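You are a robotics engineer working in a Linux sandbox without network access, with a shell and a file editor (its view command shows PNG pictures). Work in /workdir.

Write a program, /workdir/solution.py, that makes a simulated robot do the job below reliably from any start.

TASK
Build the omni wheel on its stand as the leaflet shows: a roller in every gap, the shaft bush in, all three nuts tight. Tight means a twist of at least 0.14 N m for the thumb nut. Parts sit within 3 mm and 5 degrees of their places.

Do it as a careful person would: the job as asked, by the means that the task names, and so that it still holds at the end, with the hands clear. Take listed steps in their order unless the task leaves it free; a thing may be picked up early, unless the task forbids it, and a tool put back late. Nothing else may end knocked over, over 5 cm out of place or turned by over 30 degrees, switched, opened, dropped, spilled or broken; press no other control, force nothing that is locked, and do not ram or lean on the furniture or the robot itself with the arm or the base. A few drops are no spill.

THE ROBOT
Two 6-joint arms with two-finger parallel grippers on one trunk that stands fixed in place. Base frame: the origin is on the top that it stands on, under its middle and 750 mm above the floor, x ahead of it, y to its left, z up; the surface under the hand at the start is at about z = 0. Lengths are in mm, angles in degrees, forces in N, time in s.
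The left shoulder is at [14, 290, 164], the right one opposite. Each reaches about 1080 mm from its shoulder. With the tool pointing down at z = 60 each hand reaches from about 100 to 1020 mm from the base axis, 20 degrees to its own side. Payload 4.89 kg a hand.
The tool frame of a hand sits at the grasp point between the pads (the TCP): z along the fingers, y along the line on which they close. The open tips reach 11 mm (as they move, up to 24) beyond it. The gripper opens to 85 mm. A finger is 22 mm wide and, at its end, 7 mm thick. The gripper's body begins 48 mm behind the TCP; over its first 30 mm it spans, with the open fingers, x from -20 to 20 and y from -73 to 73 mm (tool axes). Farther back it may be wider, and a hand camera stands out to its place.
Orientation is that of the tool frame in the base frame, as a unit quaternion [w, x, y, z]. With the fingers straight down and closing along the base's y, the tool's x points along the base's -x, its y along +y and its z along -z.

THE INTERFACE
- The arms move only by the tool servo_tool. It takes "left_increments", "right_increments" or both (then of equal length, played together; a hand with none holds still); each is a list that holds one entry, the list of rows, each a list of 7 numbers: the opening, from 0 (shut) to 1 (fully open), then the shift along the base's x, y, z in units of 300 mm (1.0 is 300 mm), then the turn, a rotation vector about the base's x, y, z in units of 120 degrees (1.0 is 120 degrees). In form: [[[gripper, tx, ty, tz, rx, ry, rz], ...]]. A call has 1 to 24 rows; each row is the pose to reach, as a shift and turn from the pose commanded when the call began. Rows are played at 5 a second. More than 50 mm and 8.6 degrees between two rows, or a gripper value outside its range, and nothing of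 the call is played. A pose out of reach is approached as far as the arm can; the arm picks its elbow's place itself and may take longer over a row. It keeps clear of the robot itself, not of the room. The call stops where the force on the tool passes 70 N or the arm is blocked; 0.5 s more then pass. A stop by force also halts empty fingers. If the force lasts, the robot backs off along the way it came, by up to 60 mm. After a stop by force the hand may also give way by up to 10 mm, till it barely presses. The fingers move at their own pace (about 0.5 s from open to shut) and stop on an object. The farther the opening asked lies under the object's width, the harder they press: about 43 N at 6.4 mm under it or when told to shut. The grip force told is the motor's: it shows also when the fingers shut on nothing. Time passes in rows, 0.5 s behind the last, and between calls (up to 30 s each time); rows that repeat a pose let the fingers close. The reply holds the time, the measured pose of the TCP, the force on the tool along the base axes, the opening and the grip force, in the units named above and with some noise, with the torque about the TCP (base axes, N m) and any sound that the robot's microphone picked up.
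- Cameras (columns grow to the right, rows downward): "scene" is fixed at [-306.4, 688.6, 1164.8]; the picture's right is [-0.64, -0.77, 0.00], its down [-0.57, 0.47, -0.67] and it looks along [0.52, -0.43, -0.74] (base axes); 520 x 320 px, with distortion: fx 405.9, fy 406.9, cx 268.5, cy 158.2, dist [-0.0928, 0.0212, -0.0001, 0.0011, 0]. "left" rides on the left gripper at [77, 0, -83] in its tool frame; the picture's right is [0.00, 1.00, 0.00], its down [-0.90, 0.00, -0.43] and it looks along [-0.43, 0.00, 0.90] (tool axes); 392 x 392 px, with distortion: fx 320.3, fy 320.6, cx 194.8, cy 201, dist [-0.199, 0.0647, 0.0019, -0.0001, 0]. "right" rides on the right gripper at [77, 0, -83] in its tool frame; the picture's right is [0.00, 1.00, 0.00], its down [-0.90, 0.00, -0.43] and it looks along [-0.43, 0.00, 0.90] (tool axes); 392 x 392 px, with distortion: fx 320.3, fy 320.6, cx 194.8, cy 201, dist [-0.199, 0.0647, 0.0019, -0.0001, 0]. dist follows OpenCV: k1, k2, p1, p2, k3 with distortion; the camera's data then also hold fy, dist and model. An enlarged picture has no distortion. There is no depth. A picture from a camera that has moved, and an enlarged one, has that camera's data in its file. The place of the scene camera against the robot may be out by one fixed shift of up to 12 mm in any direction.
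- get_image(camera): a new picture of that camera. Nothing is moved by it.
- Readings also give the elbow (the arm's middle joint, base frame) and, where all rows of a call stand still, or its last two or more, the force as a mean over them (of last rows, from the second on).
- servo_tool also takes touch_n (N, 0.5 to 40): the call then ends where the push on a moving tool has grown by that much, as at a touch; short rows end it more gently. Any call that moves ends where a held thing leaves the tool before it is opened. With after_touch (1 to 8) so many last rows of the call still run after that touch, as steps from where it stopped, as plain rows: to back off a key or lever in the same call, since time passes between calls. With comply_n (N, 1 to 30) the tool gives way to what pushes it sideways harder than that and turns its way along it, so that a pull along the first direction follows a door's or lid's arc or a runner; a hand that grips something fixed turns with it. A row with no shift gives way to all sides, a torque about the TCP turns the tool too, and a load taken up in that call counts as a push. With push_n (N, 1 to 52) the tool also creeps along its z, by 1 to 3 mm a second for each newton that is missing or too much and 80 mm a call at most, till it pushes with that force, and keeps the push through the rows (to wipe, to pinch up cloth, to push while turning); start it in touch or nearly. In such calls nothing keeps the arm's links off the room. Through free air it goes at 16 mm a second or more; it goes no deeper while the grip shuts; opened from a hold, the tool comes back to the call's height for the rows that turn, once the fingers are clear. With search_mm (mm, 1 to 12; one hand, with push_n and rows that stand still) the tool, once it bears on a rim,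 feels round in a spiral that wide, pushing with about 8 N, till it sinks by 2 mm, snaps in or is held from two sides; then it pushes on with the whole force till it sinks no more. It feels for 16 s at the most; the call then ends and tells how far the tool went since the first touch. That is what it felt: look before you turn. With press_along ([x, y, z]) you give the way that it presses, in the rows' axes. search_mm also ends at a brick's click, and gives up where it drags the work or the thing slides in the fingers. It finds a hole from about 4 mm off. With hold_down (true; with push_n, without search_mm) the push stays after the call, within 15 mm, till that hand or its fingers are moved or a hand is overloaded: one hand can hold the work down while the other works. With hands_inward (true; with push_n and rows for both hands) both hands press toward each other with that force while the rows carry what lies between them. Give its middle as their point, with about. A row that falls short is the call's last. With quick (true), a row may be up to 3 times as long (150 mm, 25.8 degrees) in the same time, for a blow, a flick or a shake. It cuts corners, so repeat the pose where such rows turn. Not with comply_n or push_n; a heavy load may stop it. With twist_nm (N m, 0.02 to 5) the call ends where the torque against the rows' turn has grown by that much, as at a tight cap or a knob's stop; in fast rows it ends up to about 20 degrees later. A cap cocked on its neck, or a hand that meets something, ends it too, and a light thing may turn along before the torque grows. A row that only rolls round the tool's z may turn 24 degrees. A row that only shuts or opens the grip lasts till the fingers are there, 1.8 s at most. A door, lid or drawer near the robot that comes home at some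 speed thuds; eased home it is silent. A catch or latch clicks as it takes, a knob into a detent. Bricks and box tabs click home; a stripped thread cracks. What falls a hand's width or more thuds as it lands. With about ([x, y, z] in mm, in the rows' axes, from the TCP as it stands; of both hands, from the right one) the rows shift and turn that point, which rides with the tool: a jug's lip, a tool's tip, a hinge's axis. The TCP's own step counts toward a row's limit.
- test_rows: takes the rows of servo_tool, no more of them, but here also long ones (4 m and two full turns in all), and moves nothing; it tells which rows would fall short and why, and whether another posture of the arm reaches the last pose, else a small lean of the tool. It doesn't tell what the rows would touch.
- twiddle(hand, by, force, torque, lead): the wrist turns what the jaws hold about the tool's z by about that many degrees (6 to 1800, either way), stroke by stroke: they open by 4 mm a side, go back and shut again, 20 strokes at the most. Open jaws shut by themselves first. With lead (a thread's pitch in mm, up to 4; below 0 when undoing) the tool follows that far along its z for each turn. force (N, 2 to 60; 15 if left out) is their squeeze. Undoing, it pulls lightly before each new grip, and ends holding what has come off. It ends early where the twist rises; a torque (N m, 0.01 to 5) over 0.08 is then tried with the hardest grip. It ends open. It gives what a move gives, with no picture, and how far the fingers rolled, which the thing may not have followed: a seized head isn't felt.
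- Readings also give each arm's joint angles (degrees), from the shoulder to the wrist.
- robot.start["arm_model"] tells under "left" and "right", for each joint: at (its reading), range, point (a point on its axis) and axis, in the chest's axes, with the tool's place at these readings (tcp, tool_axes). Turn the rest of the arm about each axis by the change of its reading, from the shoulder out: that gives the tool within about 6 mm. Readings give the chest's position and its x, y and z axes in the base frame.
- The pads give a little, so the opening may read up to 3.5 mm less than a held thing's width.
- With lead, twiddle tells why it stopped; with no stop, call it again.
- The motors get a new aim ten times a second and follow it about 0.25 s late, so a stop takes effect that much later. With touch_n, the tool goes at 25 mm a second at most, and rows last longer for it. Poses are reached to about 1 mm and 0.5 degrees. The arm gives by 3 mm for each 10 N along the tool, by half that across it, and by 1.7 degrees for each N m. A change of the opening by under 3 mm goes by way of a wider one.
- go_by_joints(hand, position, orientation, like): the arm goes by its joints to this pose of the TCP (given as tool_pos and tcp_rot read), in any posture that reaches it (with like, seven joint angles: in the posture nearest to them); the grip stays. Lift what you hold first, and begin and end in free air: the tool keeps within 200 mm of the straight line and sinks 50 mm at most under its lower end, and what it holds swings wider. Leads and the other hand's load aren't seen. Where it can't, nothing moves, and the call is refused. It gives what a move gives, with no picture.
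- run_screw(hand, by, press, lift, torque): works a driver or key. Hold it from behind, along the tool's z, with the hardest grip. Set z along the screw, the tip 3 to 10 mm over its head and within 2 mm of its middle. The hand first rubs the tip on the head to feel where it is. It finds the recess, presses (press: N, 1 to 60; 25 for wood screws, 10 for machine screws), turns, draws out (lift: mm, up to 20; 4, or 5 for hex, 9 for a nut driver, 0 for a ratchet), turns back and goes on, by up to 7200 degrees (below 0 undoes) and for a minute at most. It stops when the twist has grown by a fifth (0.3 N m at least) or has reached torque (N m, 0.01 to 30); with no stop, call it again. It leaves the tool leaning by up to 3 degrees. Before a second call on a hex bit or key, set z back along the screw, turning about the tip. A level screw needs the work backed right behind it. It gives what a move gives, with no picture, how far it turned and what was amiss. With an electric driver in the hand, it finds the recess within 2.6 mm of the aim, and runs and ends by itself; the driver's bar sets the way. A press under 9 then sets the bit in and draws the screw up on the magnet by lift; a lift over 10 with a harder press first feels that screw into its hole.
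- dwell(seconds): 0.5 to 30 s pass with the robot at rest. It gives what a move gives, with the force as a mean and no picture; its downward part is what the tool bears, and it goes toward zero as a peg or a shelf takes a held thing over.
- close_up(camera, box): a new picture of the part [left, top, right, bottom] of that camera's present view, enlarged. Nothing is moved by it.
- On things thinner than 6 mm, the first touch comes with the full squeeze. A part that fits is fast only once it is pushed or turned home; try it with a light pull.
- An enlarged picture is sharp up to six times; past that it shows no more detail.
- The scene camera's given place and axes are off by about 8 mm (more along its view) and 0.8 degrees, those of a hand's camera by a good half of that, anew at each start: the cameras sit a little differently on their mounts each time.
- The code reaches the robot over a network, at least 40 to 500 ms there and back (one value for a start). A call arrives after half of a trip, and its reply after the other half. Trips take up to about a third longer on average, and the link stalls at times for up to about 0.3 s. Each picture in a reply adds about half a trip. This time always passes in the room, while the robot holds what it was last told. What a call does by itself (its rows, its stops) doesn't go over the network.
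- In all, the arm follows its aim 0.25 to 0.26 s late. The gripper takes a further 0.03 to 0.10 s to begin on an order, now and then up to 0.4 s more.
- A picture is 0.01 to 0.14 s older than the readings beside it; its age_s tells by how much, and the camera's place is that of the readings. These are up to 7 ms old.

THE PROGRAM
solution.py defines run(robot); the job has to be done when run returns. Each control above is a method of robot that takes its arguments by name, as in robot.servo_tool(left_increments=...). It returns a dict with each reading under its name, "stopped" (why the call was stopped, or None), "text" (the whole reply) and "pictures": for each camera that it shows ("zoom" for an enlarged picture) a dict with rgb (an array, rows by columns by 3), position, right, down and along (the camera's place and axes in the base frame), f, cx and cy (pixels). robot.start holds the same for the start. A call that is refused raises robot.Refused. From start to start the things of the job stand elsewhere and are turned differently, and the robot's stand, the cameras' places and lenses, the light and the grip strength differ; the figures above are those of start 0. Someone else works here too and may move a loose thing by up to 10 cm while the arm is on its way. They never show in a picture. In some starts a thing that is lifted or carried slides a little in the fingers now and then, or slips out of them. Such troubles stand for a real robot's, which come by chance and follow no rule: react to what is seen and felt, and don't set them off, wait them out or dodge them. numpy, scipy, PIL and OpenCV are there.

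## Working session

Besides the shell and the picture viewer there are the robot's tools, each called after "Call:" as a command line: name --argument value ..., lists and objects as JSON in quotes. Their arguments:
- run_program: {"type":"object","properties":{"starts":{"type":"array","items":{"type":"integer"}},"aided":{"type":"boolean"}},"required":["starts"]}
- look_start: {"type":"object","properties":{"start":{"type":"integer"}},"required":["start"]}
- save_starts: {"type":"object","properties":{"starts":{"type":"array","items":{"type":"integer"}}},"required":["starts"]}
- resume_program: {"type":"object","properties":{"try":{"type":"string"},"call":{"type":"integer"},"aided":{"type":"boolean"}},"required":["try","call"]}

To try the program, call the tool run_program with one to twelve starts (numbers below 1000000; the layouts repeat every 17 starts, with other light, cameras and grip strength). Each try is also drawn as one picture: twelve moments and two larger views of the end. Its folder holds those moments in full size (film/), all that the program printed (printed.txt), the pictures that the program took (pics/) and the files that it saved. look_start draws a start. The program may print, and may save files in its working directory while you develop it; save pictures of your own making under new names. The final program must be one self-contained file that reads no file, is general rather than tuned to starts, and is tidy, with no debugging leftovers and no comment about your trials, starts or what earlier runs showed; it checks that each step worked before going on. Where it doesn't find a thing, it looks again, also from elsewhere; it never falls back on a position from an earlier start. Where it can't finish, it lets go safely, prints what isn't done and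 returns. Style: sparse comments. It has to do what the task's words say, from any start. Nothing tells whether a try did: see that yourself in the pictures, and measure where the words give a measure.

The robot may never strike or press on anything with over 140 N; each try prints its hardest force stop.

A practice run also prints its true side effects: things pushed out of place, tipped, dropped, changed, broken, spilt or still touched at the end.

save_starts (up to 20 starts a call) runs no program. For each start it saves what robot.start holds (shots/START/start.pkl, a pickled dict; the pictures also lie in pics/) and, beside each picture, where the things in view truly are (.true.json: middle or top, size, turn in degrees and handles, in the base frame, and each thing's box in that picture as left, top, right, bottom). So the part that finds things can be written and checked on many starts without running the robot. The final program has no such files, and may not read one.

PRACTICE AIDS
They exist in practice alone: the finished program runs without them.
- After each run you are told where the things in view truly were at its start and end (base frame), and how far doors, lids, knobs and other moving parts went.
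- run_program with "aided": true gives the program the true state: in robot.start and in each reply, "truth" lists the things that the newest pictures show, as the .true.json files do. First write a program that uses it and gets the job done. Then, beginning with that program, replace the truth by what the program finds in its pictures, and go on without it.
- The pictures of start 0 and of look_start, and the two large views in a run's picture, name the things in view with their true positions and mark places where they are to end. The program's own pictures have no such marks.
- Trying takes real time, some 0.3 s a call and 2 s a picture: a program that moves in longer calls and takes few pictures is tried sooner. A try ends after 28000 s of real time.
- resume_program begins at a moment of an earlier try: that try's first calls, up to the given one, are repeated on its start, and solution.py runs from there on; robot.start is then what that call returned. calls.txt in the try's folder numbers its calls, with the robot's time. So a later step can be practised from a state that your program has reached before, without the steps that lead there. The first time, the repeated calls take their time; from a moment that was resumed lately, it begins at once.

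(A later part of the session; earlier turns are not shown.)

```bash
cd /workdir/dev; cat src/f_job.py
```

```text
# ---------------------------------------------------------------- finding the parts

ORDER = [BLUE] + 6 * [ROLLER] + [GREY, ORANGE] + 6 * [ROLLER] + [WHITE, BUSH] + 3 * [NUT]
AREA = (90, 660, -660, 660)
SURE = 0.45
NEAR = 10
TIGHT = 0.14


def table_white(views):
    pixels = np.vstack([view.image[::4, ::4].reshape(-1, 3) for view in views])
    level = pixels.min(1)
    return np.median(pixels[level > np.percentile(level, 65)], 0)


class Scout:
    """Looks for the stand and the parts, and keeps the table's map.

    poor_views are those in which the part in question was hidden or glared; their sides are avoided.
    """

    def __init__(self, arms, table):
        self.arms, self.table = arms, table
        self.views, self.poor_views, self.stand = [], [], None

    def arm_for(self, place):
        """The arm that serves this place; the other one gets out of the way."""
        arm, other = self.arms if place[1] > self.stand[1, 3] + 100 else self.arms[::-1]
        other.park()
        return arm

    def overview(self, rows=(290, 460), columns=(40, 240, 450)):
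        self.views = []
        for arm, other in itertools.permutations(self.arms):
            other.park()
            views = []
            for index, y in enumerate(columns):
                for x in rows[::(-1) ** (index + 1)]:
                    arm.move(rise(max(0, 330 - arm.aim[2, 3])) @ arm.aim, view_pose((x, arm.sign * y - 25, 0), 450, 0, 0))
                    views.append(arm.photograph())
            arm.white = table_white(views)
            self.views += views

    def begin(self):
        for rows in ((290, 460), (210, 380), (250, 420)):
            with contextlib.suppress(Again):
                self.overview(rows)
                for _, guess in sweep(self.views, STAND, (150, 550, -200, 200))[:1]:
                    stands = [self.calibrate(arm, guess) for arm in self.arms]
                    return self.map_table(stands)
        raise Failed('the stand was not found')

    def calibrate(self, arm, guess):
        """Finds the camera's true place on the hand, and the stand's pose, from views all round the stand."""
        middle, views, shifts = guess[:3, 3], [], []
        heading = arm.heading(tool_pose(middle, 0))
        for yaw, pitch, reach in ((-135, 25, 320), (-60, 42, 300), (0, 25, 250), (135, 25, 320), (60, 42, 300),
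                                  (0, 0, 330)):
            if arm.go(view_pose(middle, reach, heading + yaw, pitch)):
                views.append(arm.photograph(middle, 98))
                arm.play([arm.aim])
                shifts.append((views[-1].tool - arm.pose)[:3, 3])
        arm.park()
        for reach in (20, 10, 30) if len(views) > 2 else ():
            arm.error = frame()
            stand, _ = fit_with_camera(views, STAND, guess, reach)
            stand = max((stand @ spin(yaw) for yaw in (0, 90, 180, 270)),
                        key=lambda pose: sum(agreement(view, STAND, pose) for view in views))
            stand, score = fit_with_camera(views, STAND, stand, 2)
            if score > 0.55:
                arm.shift(np.median(shifts, 0), 0)
                return stand
        arm.error = frame()
        raise Again('the stand does not show clearly')

    def map_table(self, stands):
        self.stand = levelled(np.mean(stands, 0))
        self.stand[2, 3] = FLANGE_TOP
        for arm, stand in zip(self.arms, stands):
            arm.shift(*2 * [(self.stand - stand)[:3, 3]])
        self.table.built.append(Item(STAND, self.stand))
        self.table.chart(self.views)
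        for shape in (BLUE, ORANGE, WHITE, GREY, NUT, ROLLER, BUSH):
            y = self.stand[1, 3]
            side = (y - 60, AREA[3]) if isinstance(shape, Plate) else (AREA[2], y + 130)
            poses = self.spot(shape, self.views, AREA[:2] + side) + [None] * ORDER.count(shape)
            self.table.loose += [Item(shape, pose) for pose in poses[:ORDER.count(shape)]]
            self.table.refresh()

    def spot(self, shape, views, area, highest=8):
        """Poses of such parts that are not yet in the map, likeliest first."""
        finds = [find for find in sweep(views, shape, area, highest) if self.table.overlap(shape, find[1]) < 0.25]
        ranked = []
        for score, pose in finds[:80]:
            near = [view for view in nearest_views(views, pose[:, 3])
                    if view.shows(at(pose, shape.edges[:, :3])).mean() > 0.7]
            if near:
                pose, _ = fit(near, shape, pose, 2, (3, 3, 3, 3, 3, 9))
                for part in filter(None, (shape, shape.marks)):
                    score += max(0.15, np.mean([agreement(view, part, pose) for view in near]))
                ranked.append((score - self.table.overlap(shape, pose), pose))
        return [pose for _, pose in distinct_finds(ranked, shape.apart)]

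    def survey(self, arm, place, radius, pitches=(0, 25)):
        views = []
        for pitch in pitches:
            views.append(arm.look(place, radius, pitch, self.poor_views + views[-1:]))
        return views

    def examine(self, shape, place, spread):
        """Looks for a part near the place from two sides; returns its pose, the agreement and the arm that looked."""
        heights = place[2] + np.arange(-12, 13, 3)
        if spread > NEAR:
            heights = np.arange(8, 122 if norm((place - self.stand[:3, 3])[:2]) < 150 else 62, 4)
            place = np.r_[place[:2], heights.mean()]
        arm = self.arm_for(place)
        views = self.survey(arm, place, shape.radius + spread + 4)
        finds = search(views, shape, place, spread, heights, shape.attitudes, 400)
        finds = (find for find in finds if self.table.overlap(shape, find[1]) < 0.4)
        others = self.table.around(place, shape.radius + 1.5 * spread)
        pose, score = recognise(views, shape, finds, others)
        if score > 0:
            poor = [view for view in views if agreement(view, shape, pose, others) <= SURE]
            self.poor_views = (self.poor_views + poor)[-2:] if len(poor) == 1 else self.poor_views
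        return pose, score, arm

    def guesses(self, item):
        """Places where the item may lie, each with a spread, from its last place to all over the table."""
        if item.pose is not None:
            yield item.pose[:3, 3], NEAR
        if item.place is not None:
            place = item.place * (1, 1, 0) + 20 * UP
            yield place, 45
            with contextlib.suppress(Again):
                views = self.survey(self.arm_for(place), place, 200)
                for pose in self.spot(item.shape, views, place[:2].repeat(2) + (-160, 160, -160, 160), 24)[:2]:
                    yield pose[:3, 3], 30
        for rows, columns in (((290, 460), (40, 240, 450)), ((210, 370, 520), (10, 160, 340, 520))):
            self.overview(rows, columns)
            for pose in self.spot(item.shape, self.views, AREA, 24)[:4]:
                yield pose[:3, 3], 30
            for place in at(self.stand, ring((0, 0, 0), 60, 4)[:, :3]):
                yield place, 50

    def locate(self, item):
        """Measures the item's pose from near; returns the arm that saw it."""
        self.table.refresh(item)
        self.poor_views = []
        for place, spread in self.guesses(item):
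            with contextlib.suppress(Again):
                pose, score, arm = self.examine(item.shape, place, spread)
                if spread > NEAR and score > 0.3:
                    pose, score, arm = self.examine(item.shape, pose[:3, 3], NEAR)
                if score > SURE:
                    item.pose, item.place = unrolled(item.shape, pose), pose[:3, 3]
                    self.table.refresh(item)
                    return arm
        raise Failed(f'no {item.shape.name} was found')

    def look_round(self, arm, item):
        """Finds out better how high the clutter near the item is."""
        self.table.carve(self.survey(arm, item.place, 220, (0, 25, 25)))
        self.table.refresh(item)


# ---------------------------------------------------------------- the job

class Job:
    def __init__(self, robot):
        self.robot, self.table = robot, Table()
        self.arms = left, right = [Arm(robot, side, self.table) for side in ('left', 'right')]
        left.other, right.other = right, left
        self.scout = Scout(self.arms, self.table)
        self.tried = []

    def build(self):
        self.scout.begin()
        for shape in ORDER[len(self.table.built) - 1:]:
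            item, seat = next(item for item in self.table.loose if item.shape is shape), self.seat(shape)
            self.persist(item, lambda: self.install(item, seat))
            self.table.loose.remove(item)
            self.table.built.append(item)
            self.table.refresh()
        for nut in self.table.built[-3:-1]:
            self.persist(nut, lambda: self.tighten(self.scout.arm_for(nut.place), nut.pose))

    def persist(self, item, step):
        self.tried = []
        for _ in range(14):
            try:
                return step()
            except (Again, self.robot.Refused) as trouble:
                print(f'{item.shape.name}: {trouble}; trying again')
                if isinstance(trouble, Lost):
                    item.pose, item.place = None, trouble.place
                self.empty_hands(item)
        raise Failed(f'the {item.shape.name} could not be fitted')

    def withdraw(self):
        """Lets go and takes both hands away from the work."""
        self.table.refresh()
        for arm in self.arms:
            try:
                if arm.opening < arm.width - 1.5:
                    self.release(arm)
                arm.park()
            except (Again, self.robot.Refused) as trouble:
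                print(f'the {arm.side} arm is not parked: {trouble}')

    def seat(self, shape):
        """Where the next part of this shape belongs."""
        stand, built = self.scout.stand, self.table.built
        top = [item for item in built if not isinstance(item.shape, Round)][-1]
        count = sum(item.shape is shape for item in built)
        level = rise(top.pose[2, 3] - FLANGE_TOP) @ stand
        if shape is ROLLER:
            gap = top.pose @ spin(top.shape.first_gap + 60 * count)
            return unrolled(shape, gap @ frame((ROLLER_CIRCLE, 0, -ROLLER_SINK), (90, 0, 0)))
        if shape is NUT:
            return level @ frame(STUDS[count] + NUT.half * UP)
        return level @ rise(12 - BUSH.half if shape is BUSH else shape.thickness)

    def install(self, item, seat):
        """Brings the item to its seat, by way of other places if it lies awkwardly."""
        for _ in range(9):
            arm = self.scout.locate(item)
            if self.at_seat(item, seat) or self.bring(arm, item, seat):
                break
        else:
            raise Failed(f'the {item.shape.name} lies where it cannot be gripped')
        item.pose, item.place = seat, seat[:3, 3]
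        if item.shape is BUSH:
            self.press(arm, at(seat, (0, 0, BUSH.half)))
        if item.shape is NUT:
            self.run_down(arm, seat)
            self.tighten(arm, seat)
        self.check_seated(arm, item, seat)

    def at_seat(self, item, seat):
        """Whether the item is seated, or lacks only being pushed or screwed down."""
        over = np.clip((item.pose - seat)[2, 3], 0, {BUSH: 15, NUT: 8}.get(item.shape, 0))
        off, turned = misfit(item.shape, item.pose, rise(over) @ seat)
        return off < (5 if item.shape is NUT else 2.2) and turned < (20 if item.shape is NUT else 4)

    def bring(self, arm, item, seat):
        """Takes the item one move nearer to its seat; tells whether it is there now."""
        plan = self.plan(arm, item, seat)
        if plan is None:
            self.scout.look_round(arm, item)
            plan = self.plan(arm, item, seat)
        if plan is None:
            self.shove(arm, item)
            return False
        grasp, goal, tool = plan
        self.pick(arm, item, grasp)
        if goal is seat:
            self.insert(arm, seat, tool)
        else:
            self.set_down(arm, item, goal, tool)
        return goal is seat

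    # planning

    def plan(self, arm, item, seat):
        """A grasp, a goal for the item and the tool's pose there. The goal is the seat or a place to grip it anew."""
        @functools.cache
        def reachable(grasp):
            tool = item.pose @ grasp.tool
            return arm.route(tool @ rise(-30), [tool, rise(25) @ tool]) is not None

        holds = self.holds(arm, item.shape, item.pose, -15)
        for goal in self.goals(arm, item, seat) if holds else ():
            for grasp, tool in self.puts(arm, item.shape, holds, goal, goal is seat):
                if reachable(grasp):
                    return grasp, goal, tool
        return None

    def holds(self, arm, shape, pose, ease):
        """The grasps with which a part in this pose can be taken, as (cost, grasp), best first."""
        found = []
        for grasp in grasps(shape):
            tool = pose @ grasp.tool
            if lean_of(tool) < 52 and arm.ease(tool) > ease and all(
                    self.table.clearance(tool @ rise(-back), grasp.width + extra) > -0.3
                    for back in (0, 12, 30) for extra in (0, 12)):
                cramped = self.table.headroom(tool, grasp.width + 12) < 0
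                tries = sum(same_hold(tool, other) for other in self.tried)
                found.append((grasp.cost + arm.effort(tool) + 15 * cramped + 25 * max(0, tries - 1), grasp))
        return sorted(found, key=lambda hold: hold[0])

    def puts(self, arm, shape, holds, goal, mounting):
        """The holds that can put the part at the goal, as (grasp, the tool's pose there), best first."""
        def options():
            for cost, grasp in holds:
                for same in shape.alike if grasp.mounts or not mounting else ():
                    tool = goal @ same @ grasp.tool
                    if lean_of(tool) < (5 if shape is ROLLER and mounting else 47) and arm.ease(tool) > 5:
                        yield cost + arm.effort(tool), grasp, tool

        for _, grasp, tool in sorted(itertools.islice(options(), 700), key=lambda option: option[0]):
            if mounting or self.table.clearance(tool, grasp.width + 6) > 0:
                yield grasp, tool

    def goals(self, arm, item, seat):
        """The seat, then resting poses that are one move away from it, then those that are two, and so on."""
        yield seat
        goals = [seat]
        rests = ((rest, self.holds(arm, item.shape, rise(-2.5) @ rest, 15)) for rest in self.rests(arm, item))
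        while goals:
            near, far = [], []
            for rest, holds in rests:
                if any(put for goal in goals for put in self.puts(arm, item.shape, holds, goal, goal is seat)):
                    near.append(rest)
                    yield rest
                else:
                    far.append((rest, holds))
            goals, rests = near[:4], far

    def rests(self, arm, item):
        """Poses at a few free places in which the item can be put down, the most useful first."""
        shape = item.shape
        spots = [(3 * min(room, 60) + 2 * min(room_above, 170) - norm(place - item.place), frame(place))
                 for place, room, room_above in self.table.free_spots()
                 if room > max(30, shape.radius + 10) and arm.ease(tool_pose(place + 30 * UP, 0)) > 40
                 and arm.sign * (place[1] - self.scout.stand[1, 3] - 100) > 30]
        for _, spot in distinct_finds(spots, 70)[:4]:
            yaws = arm.heading(spot @ DOWN) - arm.sign * np.array([20, 60, -20, 100, -60, 140, -120])
            attitudes = [spin(yaw) @ frame(turn=(0, 90, 0)) for yaw in yaws]
            if shape is not ROLLER:
                attitudes = shape.level[::5] if isinstance(shape, Plate) else [UPRIGHT, *attitudes, INVERTED]
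            for attitude in attitudes:
                rest = rise(3 - shape.lowest(attitude)) @ spot @ attitude
                if max(misfit(shape, item.pose, rest)) > 30:
                    yield rest

    # handling

    def pick(self, arm, item, grasp):
        shape = item.shape
        arm.opening = grasp.width + 12
        arm.reach(item.pose @ grasp.tool @ rise(-30))
        view = arm.photograph(item.place, shape.radius + 10)
        pose, score = fit([view], shape, item.pose, 2, (2, 2, 0.3, 2, 2, 2), others=self.table.around(item.place, 20))
        if score < 0.8 * SURE or distance(pose, item.pose) > 3:
            raise Again('it has been moved')
        item.pose = nudged(item.pose, (pose - item.pose)[:3, 3])
        tool = item.pose @ grasp.tool
        self.tried.append(tool)
        arm.move(tool @ rise(-20))
        if arm.move(tool, pace=5, touch_n=6) and distance(arm.pose, tool) > 2:
            arm.move(tool @ rise(-30))
            raise Again('the fingers met something')
        arm.grip(grasp.width - 9)
        if abs(arm.width - grasp.width) > 3:
            arm.grip(grasp.width + 12)
            arm.move(tool @ rise(-30))
            raise Again('the fingers missed it')
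        arm.load, arm.source = Item(shape, inv(arm.pose) @ item.pose), tool
        arm.lift(25)

    def measure_load(self, arm):
        """Finds how the load sits in the fingers, where it may have slid."""
        shape = arm.load.shape
        view = arm.photograph((arm.pose @ arm.load.pose)[:3, 3], shape.radius + 10)
        expected = view.tool @ arm.load.pose
        best = fit([view], shape, expected, 2, (2, 2, 0.03, 0.5, 0.5, 0.5), view.pose)
        if best[1] < 0.65 or distance(best[0], expected) > 2:
            pads = rise(tip_reach(arm.width) - 3)
            for turn, x, z in itertools.product((0, 12, -12), (0, 5, -5), (0, 4, -4, 8)):
                guess = view.tool @ pads @ frame((x, 0, z), (0, turn, 0)) @ inv(pads) @ arm.load.pose
                found = fit([view], shape, guess, 2.5, (4, 1, 4, 1, 8, 1), view.tool)
                best = max(best, found, key=lambda result: result[1] - 0.008 * sum(misfit(shape, result[0], expected)))
        if best[1] < SURE:
            raise Again('it does not show in the fingers')
        arm.load.pose = inv(view.tool) @ best[0]

    def lower(self, arm, goal, tool, entry, slack):
        """Lowers the load to the goal, feeling for the way in at the height entry above it."""
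        arm.reach(rise(entry + 12) @ aligned(tool, arm.load, goal))
        for offset in np.vstack([np.zeros((2, 3)), ring((0, 0, 0), 1.2, 6)[:, :3]]):
            self.measure_load(arm)
            tool = frame(offset) @ aligned(tool, arm.load, goal)
            stop = rise(np.clip(0.7 - self.table.finger_room(tool, arm.width + 6), 0, 8)) @ tool
            arm.move(rise(entry + 4) @ tool)
            if not arm.move(stop, pace=3, touch_n=6) or arm.pose[2, 3] - tool[2, 3] < slack:
                return
            arm.move(rise(entry + 8) @ tool, pace=14)
        raise Again('it does not go in')

    def release(self, arm, gap=7):
        arm.grip(arm.width + gap)
        arm.move(arm.aim @ rise(-12), rise(25) @ arm.aim @ rise(-12), pace=14)

    def insert(self, arm, seat, tool):
        shape = arm.load.shape
        if shape is NUT:
            return self.start_nut(arm, seat, tool)
        if shape is ROLLER:
            self.lower(arm, seat, tool, 16, 2)
        elif shape is BUSH:
            self.lower(arm, seat, tool, 60, 12)
        else:
            self.lower(arm, seat, tool, STUD_TOP - seat[2, 3] + shape.thickness, 8)
        return self.release(arm)

    def press(self, arm, place):
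        """Pushes down on a place with shut fingers."""
        tool = tool_pose(place + tip_reach(0) * UP, arm.yaw)
        arm.reach(rise(25) @ tool)
        arm.grip(0)
        arm.move(rise(-8) @ tool, pace=3, touch_n=15)
        arm.move(rise(35) @ tool, pace=14)
        arm.grip(50)

    def shove(self, arm, item):
        """Pushes an item that cannot be gripped toward free room with shut fingers."""
        table, points, options = self.table, at(item.pose, item.shape.skin[::7]), []
        low, high = table.room(points[:, 2].min() + 4), table.room(60)
        leans = np.vstack([np.zeros(3), ring((0, 0, 0), 25, 6)[:, :3]])
        for way in ring((0, 0, 0), 1, 24, -7.5, 352.5)[:, :3]:
            if min(table.above(points + along * way, table.heights) for along in range(14, 45, 4)) < -3:
                continue
            behind, goal = ((points - item.place) @ way).min() - 15, item.place + 35 * way
            cell = table.cells(goal)
            room = min(low[cell], 40) + 0.5 * min(high[cell], 110) + min(arm.ease(tool_pose(goal, 0)), 20)
            for turn, lean in itertools.product(range(0, 360, 90), leans):
                tool = frame(item.place, lean) @ tool_pose(tip_reach(0) * UP, heading_of(way) + turn)
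                path = [frame((behind + along) * way) @ tool for along in range(0, 41, 8)]
                lift = max(0, 1 - min(table.clearance(pose, 0) for pose in path + [path[0] @ rise(-40)]))
                bite = points[:, 2].max() - item.place[2] - lift
                if bite > 2 and min(arm.ease(path[0]), arm.ease(path[-1])) > -10:
                    cost = arm.effort(path[-1]) - room - 3 * min(bite, 6)
                    options.append((cost, rise(lift) @ path[0], rise(lift) @ path[-1]))
        for _, start, end in sorted(options, key=lambda option: option[0])[:20]:
            arm.opening = 0
            if arm.go(start @ rise(-40), [start, end]):
                if not arm.move(start, pace=5, touch_n=4):
                    arm.move(end, pace=4, touch_n=6)
                item.pose, item.place = None, item.place + 0.8 * (arm.pose - start)[:3, 3]
                arm.move(arm.aim @ rise(-40))
                return
        raise Again('it can be neither gripped nor pushed')

    def set_down(self, arm, item, goal, tool):
        arm.reach(rise(20) @ aligned(tool, arm.load, goal))
        self.measure_load(arm)
        tool = aligned(tool, arm.load, goal)
        arm.move(rise(8) @ tool)
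        arm.move(rise(-4) @ tool, pace=2, touch_n=2)
        item.pose, item.place = goal, goal[:3, 3]
        self.release(arm, 12)

    def empty_hands(self, item):
        """Puts back what a hand still holds."""
        for arm in self.arms:
            try:
                if arm.load:
                    if not arm.go(rise(25) @ arm.source):
                        arm.move(rise(80) @ arm.aim, rise(150) @ arm.source, rise(25) @ arm.source)
                    arm.move(arm.source, pace=3, touch_n=4)
                    self.release(arm, 12)
            except Lost as loss:
                item.pose, item.place = None, loss.place

    def check_seated(self, arm, item, seat):
        shape, place = item.shape, seat[:3, 3]
        views = [arm.photograph(place, shape.radius + 10)]
        views.append(arm.look(place, shape.radius + 10, 0, views))
        others = self.table.around(place, shape.radius)
        pose, _ = fit(views, shape, seat, 2, (5, 5, 5, 2, 2, 2), others=others)
        off, turned = misfit(shape, pose, seat)
        if np.mean([agreement(view, shape, pose, others) for view in views]) < 0.5 or off > 2.7 or turned > 4.7:
            raise Again('it is not seated')
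        if isinstance(shape, Plate):
            item.pose = rise(seat[2, 3] - pose[2, 3]) @ levelled(pose)

    # nuts

    def start_nut(self, arm, seat, tool):
        """Sets the nut on its stud and turns it till the thread has caught."""
        self.lower(arm, rise(5.5) @ seat, tool, 6.5, 3.5)
        angles = np.arange(8, arm.yaw - arm.heading(arm.aim) + 155, 8)
        arm.play([seat @ spin(-angle) @ inv(seat) @ arm.aim for angle in angles], twist_nm=0.12)

    def stroke(self, arm, nut, hold, first, last, opening, twist):
        """Grips the nut anew at the yaw first and turns it toward last; tells whether the twist was reached.

        nut is the place on the nut's axis at the TCP's height, and hold the TCP's distance from that axis.
        """
        def arc(start, end):
            yaws = np.linspace(start, end, int(abs(end - start) / (8.2 if hold else 22.5)) + 2)
            return [frame(nut) @ spin(yaw) @ frame((hold, 0, 0)) @ DOWN for yaw in yaws]

        arm.grip(NUT.width + 7, 1)
        arm.play(arc(arm.yaw, first))
        arm.grip(opening, 1)
        return 'torque grew' in arm.play(arc(first, last), twist_nm=twist) and arm.width > NUT.width - 3

    def run_down(self, arm, seat):
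        """Spins the nut down by its top with long strokes, the finger tips just over the bush's head."""
        nut = seat[:3, 3] + (5.7 + tip_reach(NUT.width)) * UP
        heading = arm.heading(tool_pose(nut, 0))
        arm.grip(NUT.width + 10, 1)
        if distance(arm.aim, frame(nut)) > 12:
            arm.reach(tool_pose(nut + 20 * UP, heading))
        arm.move(tool_pose(nut, arm.yaw), pace=5, touch_n=6)
        for count in range(12):
            stiff = self.stroke(arm, nut, 0, heading + 155, heading - 155, NUT.width - 2.5, 0.12)
            if (stiff or count >= 5) and self.nut_height(arm, seat) < 2.7:
                arm.grip(NUT.width + 7, 1)
                return arm.lift(12)
        self.release(arm)
        raise Again('it does not run down')

    def nut_height(self, arm, seat):
        view = arm.photograph(seat[:3, 3] + 3 * UP, 28)
        found = [fit([view], NUT, rise(height) @ seat, 2, (0.02, 0.02, 5, 0.1, 0.1, 0.1)) for height in (0, 3, 6)]
        pose, score = max(found, key=lambda result: result[1])
        if score < SURE:
            self.release(arm)
            raise Again('it is not on the stud')
        return (pose - seat)[2, 3]

    def tighten(self, arm, seat):
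        """Turns the nut tight with short strokes, the pads low on it and set outward to clear the bush."""
        nut = seat[:3, 3] + (tip_reach(NUT.width) - 2.5) * UP
        heading, outward = arm.heading(tool_pose(nut, 0)), heading_of((seat - self.scout.stand)[:, 3])
        middle = heading + wrapped(outward - heading, 180)
        hold = 6 * np.cos(np.radians(middle - outward))
        start = frame(nut) @ spin(middle) @ frame((hold, 0, 0)) @ DOWN
        arm.opening = NUT.width + 7
        arm.reach(rise(22) @ start)
        if arm.move(start, pace=5, touch_n=6) and distance(arm.pose, start) > 2:
            arm.lift(25)
            raise Again('the fingers met something')
        stroke = functools.partial(self.stroke, arm, nut, hold, middle + 32, middle - 32, 0)
        # A weak grip slips on the knurl, so the margin is given up if it cannot be had.
        reached = (twist for twist in 14 * [1.3 * TIGHT] + 10 * [1.1 * TIGHT] if stroke(twist))
        tight = len(list(itertools.islice(reached, 2))) == 2
        if tight and not stroke(1.8 * TIGHT):
            stroke(1.8 * TIGHT)
        self.release(arm)
        if not tight:
            raise Again('it does not get tight')


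def run(robot):
    job = Job(robot)
    try:
        job.build()
        print('The wheel is built.')
    except (Failed, Again, robot.Refused) as trouble:
        missing = [shape.name for shape in ORDER[max(0, len(job.table.built) - 1):]]
        print(f'Not finished: {trouble}. Still to do: {", ".join(missing) or "checking the nuts"}.')
    job.withdraw()
```

```bash
cd /workdir/dev; cat src/d_table.py src/e_arm.py src/e_grasps.py
```

```text
# ---------------------------------------------------------------- what stands on the table

class Item:
    """A part, its pose if that is known, and the place where it last was."""

    def __init__(self, shape, pose):
        self.shape, self.pose = shape, pose
        self.place = None if pose is None else pose[:3, 3]


def box_points(low, high, pitch):
    """Points on the faces of a box."""
    points = lattice(*[np.linspace(a, b, int(np.ceil((b - a) / pitch)) + 1) for a, b in zip(low, high)]).reshape(-1, 3)
    return points[box_depth(points, np.array(low), np.array(high)) < 1e-6]


@functools.cache
def hand_points(width):
    """Points in the tool frame on the fingers, and on the rest of the hand."""
    pad, back, links = finger_boxes(width)
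    fingers = np.vstack([box_points(*pad, 3.8), box_points(*back, 4.5)])
    rest = np.vstack([box_points(*links, 10), box_points((-20, 0, -100), (20, 73, -48), 13),
                      box_points((-54, 0, -118), (92, 18, -84), 13), box_points((-36, 0, -200), (36, 38, -100), 18)])
    return [np.vstack([half, half * (1, -1, 1)]) for half in (fingers, rest)]


class Table:
    """The loose parts, the wheel so far, and a map of how high things stand."""
    CELL, TALL = 2.0, 270.0
    GRID = lattice(np.arange(-100, 780, CELL), np.arange(-740, 740, CELL), [0])[:, :, 0]

    def __init__(self):
        self.loose, self.built = [], []
        self.floor = np.zeros(self.GRID.shape[:2], np.float32)
        self.clutter = self.floor.copy()
        self.refresh()

    def cells(self, points):
        index = np.rint((points[..., :2] - self.GRID[0, 0, :2]) / self.CELL).astype(int)
        return tuple(np.moveaxis(np.clip(index, 0, np.array(self.floor.shape) - 1), -1, 0))

    @classmethod
    def disc(cls, radius):
        size = 2 * round(radius / cls.CELL) + 1
        return cv2.getStructuringElement(cv2.MORPH_ELLIPSE, (size, size))

    def chart(self, views):
        """Notes the boards, the rails on the right one, and how high all else may reach."""
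        seen, wooden = 0, 0
        for view in views:
            shown = view.shows(self.GRID[::2, ::2] + 8 * UP).repeat(2, 0).repeat(2, 1)
            seen, wooden = seen + shown, wooden + shown * (wood(*view.tint(view.sample(self.GRID + 8 * UP))) - 0.5)
        self.floor[:] = 0
        for side in (1, -1):
            board = self.find_board(wooden / np.maximum(seen, 1), side)
            board, _ = fit(nearest_views(views, board[:, 3]), BOARD, board, 5, (9, 9, 0.01, 0.01, 0.01, 5))
            local = at(inv(board), self.GRID) * (1, 1, 0)
            self.floor[BOARD.depth(local - UP) > -1] = 8
            for x0, x1, y0, y1, height in BOARD.rails if side < 0 else ():
                self.floor[box_depth(local, np.array([x0, y0, -9]), np.array([x1, y1, 9])) > -1] = 8 + height
        off_boards = cv2.dilate(self.floor, self.disc(4)) == 0
        self.clutter[:] = self.TALL * (off_boards & (self.GRID[..., 0] > 150))
        self.carve(views)
        self.refresh()

    def carve(self, views):
        """Lowers the clutter to the height from which some picture shows bare table behind it."""
        masks = []
        for view in views:
            r, g, b = view.tint(view.image)
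            printed = cv2.morphologyEx(g, cv2.MORPH_BLACKHAT, np.ones((7, 7))) > 0.09 * g
            bare = ((neutral(r, g, b) > 0.7) & (g > 0.42) & ~printed).astype(np.uint8)
            for finger in np.split(hand_points(round(view.width))[0], 2):
                cv2.fillConvexPoly(bare, cv2.convexHull(view.project(at(view.tool, finger)).astype(np.int32)), 0)
            patches, _ = ndimage.label(ndimage.binary_erosion(bare, iterations=2))
            masks.append(((np.bincount(patches.flat)[patches] > 0.04 * patches.size) & (patches > 0)).astype(np.uint8))
        heights, hidden = 0, True
        for height in np.arange(0, self.TALL, 15):
            for view, mask in zip(views, masks):
                hidden = hidden & (view.sample(self.GRID[::2, ::2] + height * UP, mask) == 0)
            heights = heights + 15 * hidden
        self.clutter[:] = np.minimum(self.clutter, heights.repeat(2, 0).repeat(2, 1))

    def find_board(self, wooden, side):
        steps = np.arange(-220, 221, self.CELL)
        found = []
        for yaw in range(-30, 31, 2):
            inside = (BOARD.size - np.abs(at(spin(-yaw), lattice(steps, steps, [0])[:, :, 0])))[..., :2].min(2)
            scores = cv2.filter2D(wooden, -1, np.sign(inside) * (np.abs(inside) < 14)) * (side * self.GRID[..., 1] > 0)
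            found.append((scores.max(), frame(self.GRID.reshape(-1, 3)[scores.argmax()] + 8 * UP) @ spin(yaw)))
        return max(found, key=lambda find: find[0])[1]

    def refresh(self, without=None):
        """Draws the height maps anew, leaving one item out."""
        heights, covered = self.floor.copy(), np.zeros(self.floor.shape, np.uint8)
        placed = [item for item in self.loose + self.built if item.pose is not None]
        self.mapped = [item for item in placed if item is not without]
        for item in placed:
            points = at(item.pose, item.shape.skin)
            covered[self.cells(points)] = 1
            if item is not without:
                np.maximum.at(heights, self.cells(points), points[:, 2])
        self.clutter[cv2.dilate(covered, self.disc(6)) > 0] = 0
        broad = cv2.morphologyEx(self.clutter, cv2.MORPH_OPEN, self.disc(14)) > 0
        self.heights = np.maximum(heights, self.clutter * broad)
        # The pale leaflet shows only by its drawings, so narrow gaps in the clutter are closed.
        joined = cv2.morphologyEx(self.clutter * broad, cv2.MORPH_CLOSE, np.ones((1, 61)))
        self.padded = cv2.dilate(np.maximum(self.heights, joined), self.disc(6))

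    def clearance(self, tool, width):
        """How far the hand could sink from here before it came too near something."""
        return min(self.finger_room(tool, width), self.above(at(tool, hand_points(round(width))[1]), self.padded) - 2)

    def finger_room(self, tool, width):
        return self.above(at(tool, hand_points(round(width))[0]), self.heights)

    def headroom(self, tool, width, load=np.empty((0, 3))):
        """Like clearance, with more room to the sides and with the points of a load."""
        fingers, rest = hand_points(round(width))
        return self.above(at(tool, np.vstack([fingers[::3], rest, load])), self.padded)

    def above(self, points, heights):
        return (points[:, 2] - heights[self.cells(points)]).min()

    def hides(self, target, eye):
        """How much of the place round the target is hidden from the eye."""
        starts = target + np.vstack([np.zeros((2, 3)), ring((0, 0, 0), 11, 6)[:, :3]])
        rays = starts[:, None] + np.outer(np.arange(14, 200, 3), unit(eye - target))
        return (rays[..., 2] < self.heights[self.cells(rays)]).any(1).mean()

    def overlap(self, shape, pose):
        """How much of a part in this pose would lie inside other things."""
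        points = at(pose, shape.skin[::17])
        inside = np.zeros(len(points), bool)
        for other, other_pose in self.around(pose[:3, 3], shape.radius):
            inside |= other.depth(at(inv(other_pose), points)) > -1
        return inside.mean() + 0.2 * (self.heights[self.cells(points)] > 110).mean()

    def around(self, place, reach):
        """The shapes and poses of the mapped items within reach of a place."""
        return [(item.shape, item.pose) for item in self.mapped
                if norm(item.pose[:3, 3] - place) < reach + item.shape.radius]

    def room(self, height):
        """For each cell, the distance to the nearest thing that is higher than this."""
        return ndimage.distance_transform_edt(self.heights <= height) * self.CELL

    def free_spots(self):
        """Places on the table and the boards, each with the level room round it and the way to anything tall."""
        room = sum(ndimage.distance_transform_edt(self.heights == height) for height in (0, 8)) * self.CELL
        places = lattice(range(200, 501, 20), range(-560, 561, 20), [0]).reshape(-1, 3)
        cells = self.cells(places)
        places[:, 2] = self.heights[cells]
        return zip(places, room[cells], self.room(40)[cells])


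# ---------------------------------------------------------------- the arms

DOWN = frame(turn=(0, 180, 0))
OPEN = 85.0


def tool_pose(place, yaw):
    """Fingers straight down, the camera looking toward the heading yaw."""
    return frame(place) @ spin(yaw) @ DOWN


def view_pose(target, reach, yaw, pitch):
    """The tool pose at which the camera looks at the target, pitch degrees off straight down."""
    camera = spin(yaw) @ frame(turn=(0, 25.5 - pitch, 0)) @ DOWN @ CAMERA
    camera[:3, 3] = target - reach * camera[:3, 2]
    return camera @ inv(CAMERA)


class Lost(Again):
    """The held part has left the fingers."""

    def __init__(self, place):
        super().__init__('it slipped out')
        self.place = place


class Arm:
    """One arm with its gripper and its camera.

    pose is the measured pose of the tool and aim the commanded one; load is the held Item, posed in the tool frame.
    """

    def __init__(self, robot, side, table):
        self.robot, self.side, self.table, self.other = robot, side, table, None
        self.sign = 1 if side == 'left' else -1
        self.base = np.array(robot.start['arm_model'][side]['point'][0]) + robot.start['chest position']
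        self.first_picture = robot.start['pictures'].get(side)
        self.error, self.white = np.eye(4), np.full(3, 180.0)
        self.camera_shift, self.tool_shift = np.zeros(3), np.zeros(3)
        self.opening, self.load, self.source = OPEN, None, None
        self.read(robot.start)
        self.aim, self.scatter, self.doubt = self.pose, 1.0, 1.0

    def read(self, reply):
        w, x, y, z = reply[self.side + '_tcp_rot']
        self.pose = frame(reply[self.side + '_tool_pos'] + self.tool_shift)
        self.pose[:3, :3] = Rotation.from_quat([x, y, z, w]).as_matrix()
        self.width = reply[self.side + '_width']
        self.force = np.array(reply[self.side + '_ft_force'])
        self.torque = np.array(reply[self.side + '_wrist_torque'])
        return reply['text'] if reply['stopped'] or 'out of reach' in reply['text'] else ''

    def shift(self, tool, camera):
        """Corrects the places that the robot tells for the tool and for the camera."""
        self.tool_shift, self.camera_shift = self.tool_shift + tool, self.camera_shift + camera
        self.pose, self.aim = frame(tool) @ self.pose, frame(tool) @ self.aim

    # reach

    def heading(self, pose):
        """The direction in which the arm points at this tool pose."""
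        out = at(pose, (0, 0, -242)) - self.base
        return heading_of(out) + self.sign * np.degrees(np.arcsin(min(1, 134 / norm(out[:2]))))

    def ease(self, pose):
        """Roughly how far this tool pose is from the arm's limits, from its own body and from the parked arm."""
        plane = spin(self.heading(pose))[:3, :3]
        wrist = at(pose, (0, 0, -242)) - self.base
        link = unit(np.cross(pose[:3, 2], plane[:, 1]))
        stretch = norm(((wrist - 100 * link) @ plane)[::2])
        body = norm(((at(pose, (0, 0, -70)) - self.base) @ plane)[::2])
        roll = abs(heading_of(-link @ pose[:3, :3]))
        inward = max(-self.sign * pose[1, 3], -self.sign * (wrist + self.base)[1])
        return min(stretch - 160, 790 - stretch, body - 174, norm(wrist[:2]) - 165, 10 * (167 - roll), 250 - inward)

    def effort(self, pose):
        """How awkward a tool pose is."""
        x, y, yaw = self.angles(pose)
        return np.hypot(x, y) + 0.15 * abs(yaw - self.heading(pose)) + 2 * max(0, 15 - self.ease(pose))

    def angles(self, pose):
        """The tool's lean, as a turn, and its yaw, counted so that the last joint stays in range."""
        lean = swing(-UP, pose[:3, 2])
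        heading = self.heading(pose)
        yaw = heading_of(-(frame(turn=-lean) @ pose)[:3, 0])
        return np.array([lean[0], lean[1], heading + wrapped(yaw - heading)])

    @property
    def yaw(self):
        return self.angles(self.aim)[2]

    def between(self, start, end, shares):
        a, b = self.angles(start), self.angles(end)
        poses = []
        for share in shares:
            x, y, yaw = a + share * (b - a)
            poses.append(frame(start[:3, 3] + share * (end - start)[:3, 3], (x, y, 0)) @ spin(yaw) @ DOWN)
        return poses

    def way(self, start, end, pace):
        """Rows from start to end, at most pace mm apart, that speed up and slow down."""
        turn = np.abs(self.angles(end) - self.angles(start))
        rows = max(distance(start, end) / pace, (turn[2] + norm(turn[:2])) / 8)
        for count in itertools.count(1):
            speed = np.minimum(1, 0.5 * np.minimum(np.arange(count) + 1, np.arange(count, 0, -1)))
            if speed.sum() >= rows:
                return self.between(start, end, speed.cumsum() / speed.sum())

    def route(self, target, then=()):
        """Waypoints of a low, free way to the target from which the poses then are in reach too; or None."""
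        load = at(self.load.pose, self.load.shape.skin[::29]) if self.load else np.empty((0, 3))

        def outward(pose):
            out = (pose[:3, 3] - self.base) * (1, 1, 0)
            return nudged(pose, unit(out) * max(0, 360 - norm(out)))

        def passing(stops):
            return [pose for a, b in zip(stops, stops[1:]) for pose in self.way(a, b, 12)]

        def raised(leg):
            needed = [pose[2, 3] + 12 - room for pose in passing(leg)
                      if (room := self.table.headroom(pose, self.width, load)) < 10]
            return [rise(max(0, max(needed, default=0) - pose[2, 3])) @ pose for pose in leg]

        for stops in ([self.aim, target], [self.aim, outward(self.aim), outward(target), target]):
            stops = [pose for leg in zip(stops, stops[1:]) for pose in raised(leg)] + [target]
            poses = passing([self.aim] + stops + list(then))
            if min(map(self.ease, poses)) > min(-20, self.ease(self.aim) - 1):
                chosen = [poses[i] for i in np.unique(np.linspace(0, len(poses) - 1, 21).astype(int))]
                if 'short' not in self.robot.test_rows(**self.rows([*chosen, target, *then]))['text']:
                    return stops
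        return None

    # motion

    def rows(self, poses):
        rows, last = [], np.zeros(3)
        for pose in poses:
            turn = turn_of(pose @ inv(self.aim))
            last = min(turn, turn - 360 * unit(turn), key=lambda option: norm(option - last))
            rows.append(np.r_[self.opening / OPEN, (pose - self.aim)[:3, 3] / 300, last / 120].tolist())
        return {self.side + '_increments': [rows]}

    def play(self, poses, **options):
        """Goes through the poses; where a touch or the like stops it, returns what the robot told."""
        for first in range(0, len(poses), 24):
            chunk = poses[first:first + 24]
            reply = self.robot.servo_tool(**self.rows(chunk), **options)
            stopped = self.read(reply)
            self.follow(chunk, stopped)
            if reply['stopped']:  # the resting arm, too, is now commanded to be where it is
                self.other.aim, self.other.doubt = self.other.pose, 0.5
            if self.load and (self.width < self.opening + 1.5 or 'left the tool' in stopped):
                here = np.argmin([distance(self.pose, pose) for pose in poses])
                place, self.load = (poses[max(0, here - 3)] @ self.load.pose)[:3, 3], None
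                raise Lost(place)
            if stopped:
                return stopped
        return ''

    def follow(self, poses, stopped):
        """Keeps aim in step with the pose that the robot holds as commanded.

        The arm strays from that pose by chance, the more the faster it went; scatter and doubt are the relative
        variances of this straying and of the aim.
        """
        for step in map(distance, [self.aim, *poses], poses):
            self.scatter += 0.4 * (step > 0.5) * (1 + (step / 13) ** 2 - self.scatter)
        end = poses[-1]
        travel, miss, twist = (end - self.aim)[:3, 3], (self.pose - end)[:3, 3], turn_of(self.pose @ inv(end))
        if "row's line" in stopped:
            end = nudged(end, unit(travel) * (unit(travel) @ miss))
        elif stopped or norm(miss) > 3.5 * self.scatter ** 0.5 + 0.4 * norm(self.force) or norm(twist) > 2.5:
            end, self.doubt = self.pose, self.scatter
        elif norm(travel) > 5 and norm(self.force) < 3:
            gain = self.doubt / (self.doubt + self.scatter)
            end, self.doubt = nudged(end, gain * miss, gain * twist), (1 - gain) * self.doubt + 0.005
        self.aim = end

    def move(self, *targets, pace=44, **options):
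        legs = [(a, b) for a, b in zip((self.aim,) + targets, targets) if not np.allclose(a, b, atol=1e-3)]
        return self.play([pose for a, b in legs for pose in self.way(a, b, pace)] + [targets[-1]], **options)

    def lift(self, height):
        self.move(rise(height) @ self.aim, pace=14)

    def go(self, target, then=()):
        """Travels to the target if there is a way; tells whether there was one."""
        stops = self.route(target, then)
        if stops is None:
            return False
        if self.move(*stops, pace=26 if self.load else 44) or distance(self.aim, target) > 8:
            self.lift(20)
            raise Again('the arm was held up')
        return True

    def reach(self, target):
        if not self.go(target):
            raise Again('the arm finds no way')

    def park(self):
        home = tool_pose((360, self.sign * 470, 320), 0)
        if distance(self.aim, home) > 40 and not self.go(home):
            self.move(rise(max(0, 320 - self.aim[2, 3])) @ self.aim, home)

    def grip(self, opening, rows=3):
        self.opening, self.load = float(np.clip(opening, 0, OPEN)), None
        self.play([self.aim] * rows)

    # pictures

    def photograph(self, target=None, radius=None):
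        """The whole picture, or an enlarged one of a ball round the target."""
        if target is None:
            return View(self.robot.get_image(camera=self.side)['pictures'][self.side], self, self.width)
        lens = View(self.first_picture, self, self.width)
        local = at(inv(self.pose @ CAMERA @ self.error), target)
        size = np.array(lens.image.shape[1::-1])
        half = np.clip(lens.focal[0] * radius / local[2], size.min() / 12, size.min() / 2)
        middle = np.clip(lens.pixels(local), half, size - half)
        box = np.rint(np.r_[middle - half, middle + half]).astype(int).tolist()
        return View(self.robot.close_up(camera=self.side, box=box)['pictures']['zoom'], self, self.width)

    def look(self, target, radius, pitch=25, unlike=()):
        """A picture of the target from a place in reach, and from another side than the views unlike."""
        options, self.opening = [], OPEN
        for back, turn, slant in itertools.product((0, 60, 130, 220), range(-140, 141, 35), (0, 12, 25, 38)):
            pose = view_pose(target, 175 + radius + back, self.yaw + turn, slant)
            eye = at(pose, CAMERA[:3, 3])
            if all(angle_between(eye - target, view.eye - target) > 23 for view in unlike):
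                cost = back + 0.6 * abs(turn) + 2 * abs(slant - pitch) + 300 * self.table.hides(target, eye)
                options.append((cost, pose))
        for _, pose in sorted(options, key=lambda option: option[0]):
            if self.ease(pose) > 0 and self.table.headroom(pose, self.opening) > 15 and self.go(pose):
                return self.photograph(target, radius)
        raise Again('no view of it')


# ---------------------------------------------------------------- ways to hold the parts

def lean_of(tool):
    return np.degrees(np.arccos(np.clip(-tool[2, 2], -1, 1)))


def unrolled(shape, pose):
    """The pose without a slight tilt; a turned part is also rolled about its axis so that its y lies level."""
    tilt = tilt_of(pose)
    if isinstance(shape, Plate):
        return levelled(pose) if tilt < 0.8 else pose
    if abs(wrapped(tilt, 90)) < max(2.5, 60 / shape.radius):
        tilt -= wrapped(tilt, 90)
    return frame(pose[:3, 3]) @ spin(heading_of(pose[:3, 2])) @ frame(turn=(0, tilt, 0))


class Grasp:
    """A hold on a part. tips is the pose of the closed finger tips in the part's frame."""

    def __init__(self, tips, width, cost, mounts):
        self.tool = tips @ rise(-tip_reach(width))
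        self.width, self.cost, self.mounts = width, cost, mounts


def same_hold(tool, other):
    return distance(tool, other) < 10 and np.abs(tool[:3, 1:3].T @ other[:3, 1:3]).trace() > 1.98


def plate_grasps(plate):
    """On the floors of two opposite gaps, the leaning finger in the middle of the gap."""
    for gap, lean, less in itertools.product(range(6), (0, 12, -12, 22, -22, 30, -30, 36, -36), (0, 2)):
        dip = 11 * np.sin(np.radians(abs(lean)))
        depth = min(2 + 0.35 * plate.thickness, plate.thickness - 2 - dip) - less
        aside = (depth + dip) * np.tan(np.radians(lean)) / 2
        tips = spin(plate.first_gap + 60 * gap + 90) @ frame((-aside, 0, -depth), (0, lean, 0)) @ DOWN
        yield Grasp(tips, plate.width, 10 * less, True)


def side_grasps(shape, heights, mounts):
    """Across a turned part at these heights along its axis; mounts tells from height and pitch if it can be fitted so."""
    levels = np.arange(-shape.half, shape.half, 0.5)
    radii = np.interp(levels, *shape.profile.T)
    for height, pitch, beyond in itertools.product(heights, range(-165, 181, 15), (0, 3, 6)):
        sine = np.sin(np.radians(abs(pitch)))
        tips = frame((-np.sign(pitch) * beyond, 0, height), (0, pitch, 0)) @ DOWN
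        x, _, z = at(inv(tips), np.outer(levels, UP)).T
        between = radii * ((np.abs(x) < 10) & (z < -1.5))
        touched = between > max(0, between.max() - 0.8)
        skin = at(inv(tips), shape.skin)
        grazed = skin[(np.abs(skin[:, 0]) < 14) & (skin[:, 2] < 1), 1].max(initial=0.4 * shape.width + 1)
        if touched.sum() > 6 and between.max() > grazed - 1 and (sine > 0.6 or not beyond):
            cost = 3 * max(0, 6 + z[touched].min()) + max(0, 16 - touched.sum()) + 0.5 * abs(height) * sine
            for roll in Round.alike:
                yield Grasp(roll @ tips, 2 * between.max(), cost, mounts(height, abs(pitch)))


def end_grasps(width, depths, mounts=False):
    """On the end faces of a turned part, the tips at these depths beyond its axis."""
    along_axis = frame(turn=(0, 90, 0)) @ spin(90)
    for roll, (rank, depth) in itertools.product(ROLLER.alike, enumerate(depths)):
        yield Grasp(roll @ along_axis @ rise(depth), width, 15 * (rank + (not mounts)), mounts)


@functools.cache
def grasps(shape):
    if shape is ROLLER:
        return [*end_grasps(30, (-4, -5.5), True), *side_grasps(shape, (0,), lambda height, pitch: False)]
    if shape is BUSH:
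        return [*end_grasps(62, (5,)),
                *side_grasps(shape, (22, 0, -15), lambda height, pitch: height > 19 and pitch < 35)]
    if shape is NUT:
        return [*end_grasps(15, (6, 0)),
                *side_grasps(shape, (-1, 1.5, -5, 6), lambda height, pitch: abs(height) < 2 and pitch == 0)]
    return list(plate_grasps(shape))


def aligned(tool, load, goal):
    """The tool pose near this one at which the load lies at the goal."""
    held = tool @ load.pose
    if isinstance(load.shape, Plate):
        turn = min((turn_of(goal @ same @ inv(held)) for same in Plate.alike), key=norm)
    else:
        turn = swing(held[:3, 2], goal[:3, 2] * np.sign(goal[:3, 2] @ held[:3, 2]))
    tool = nudged(tool, turn=turn)
    return nudged(tool, (goal - tool @ load.pose)[:3, 3])


def misfit(shape, pose, goal):
    """How far a part is from the goal, in mm and in degrees."""
    if isinstance(shape, Plate):
        return distance(pose, goal), min(norm(turn_of(goal @ same @ inv(pose))) for same in shape.alike)
    return distance(pose, goal), min(angle_between(pose[:3, 2], (goal @ same)[:3, 2]) for same in shape.alike)
```

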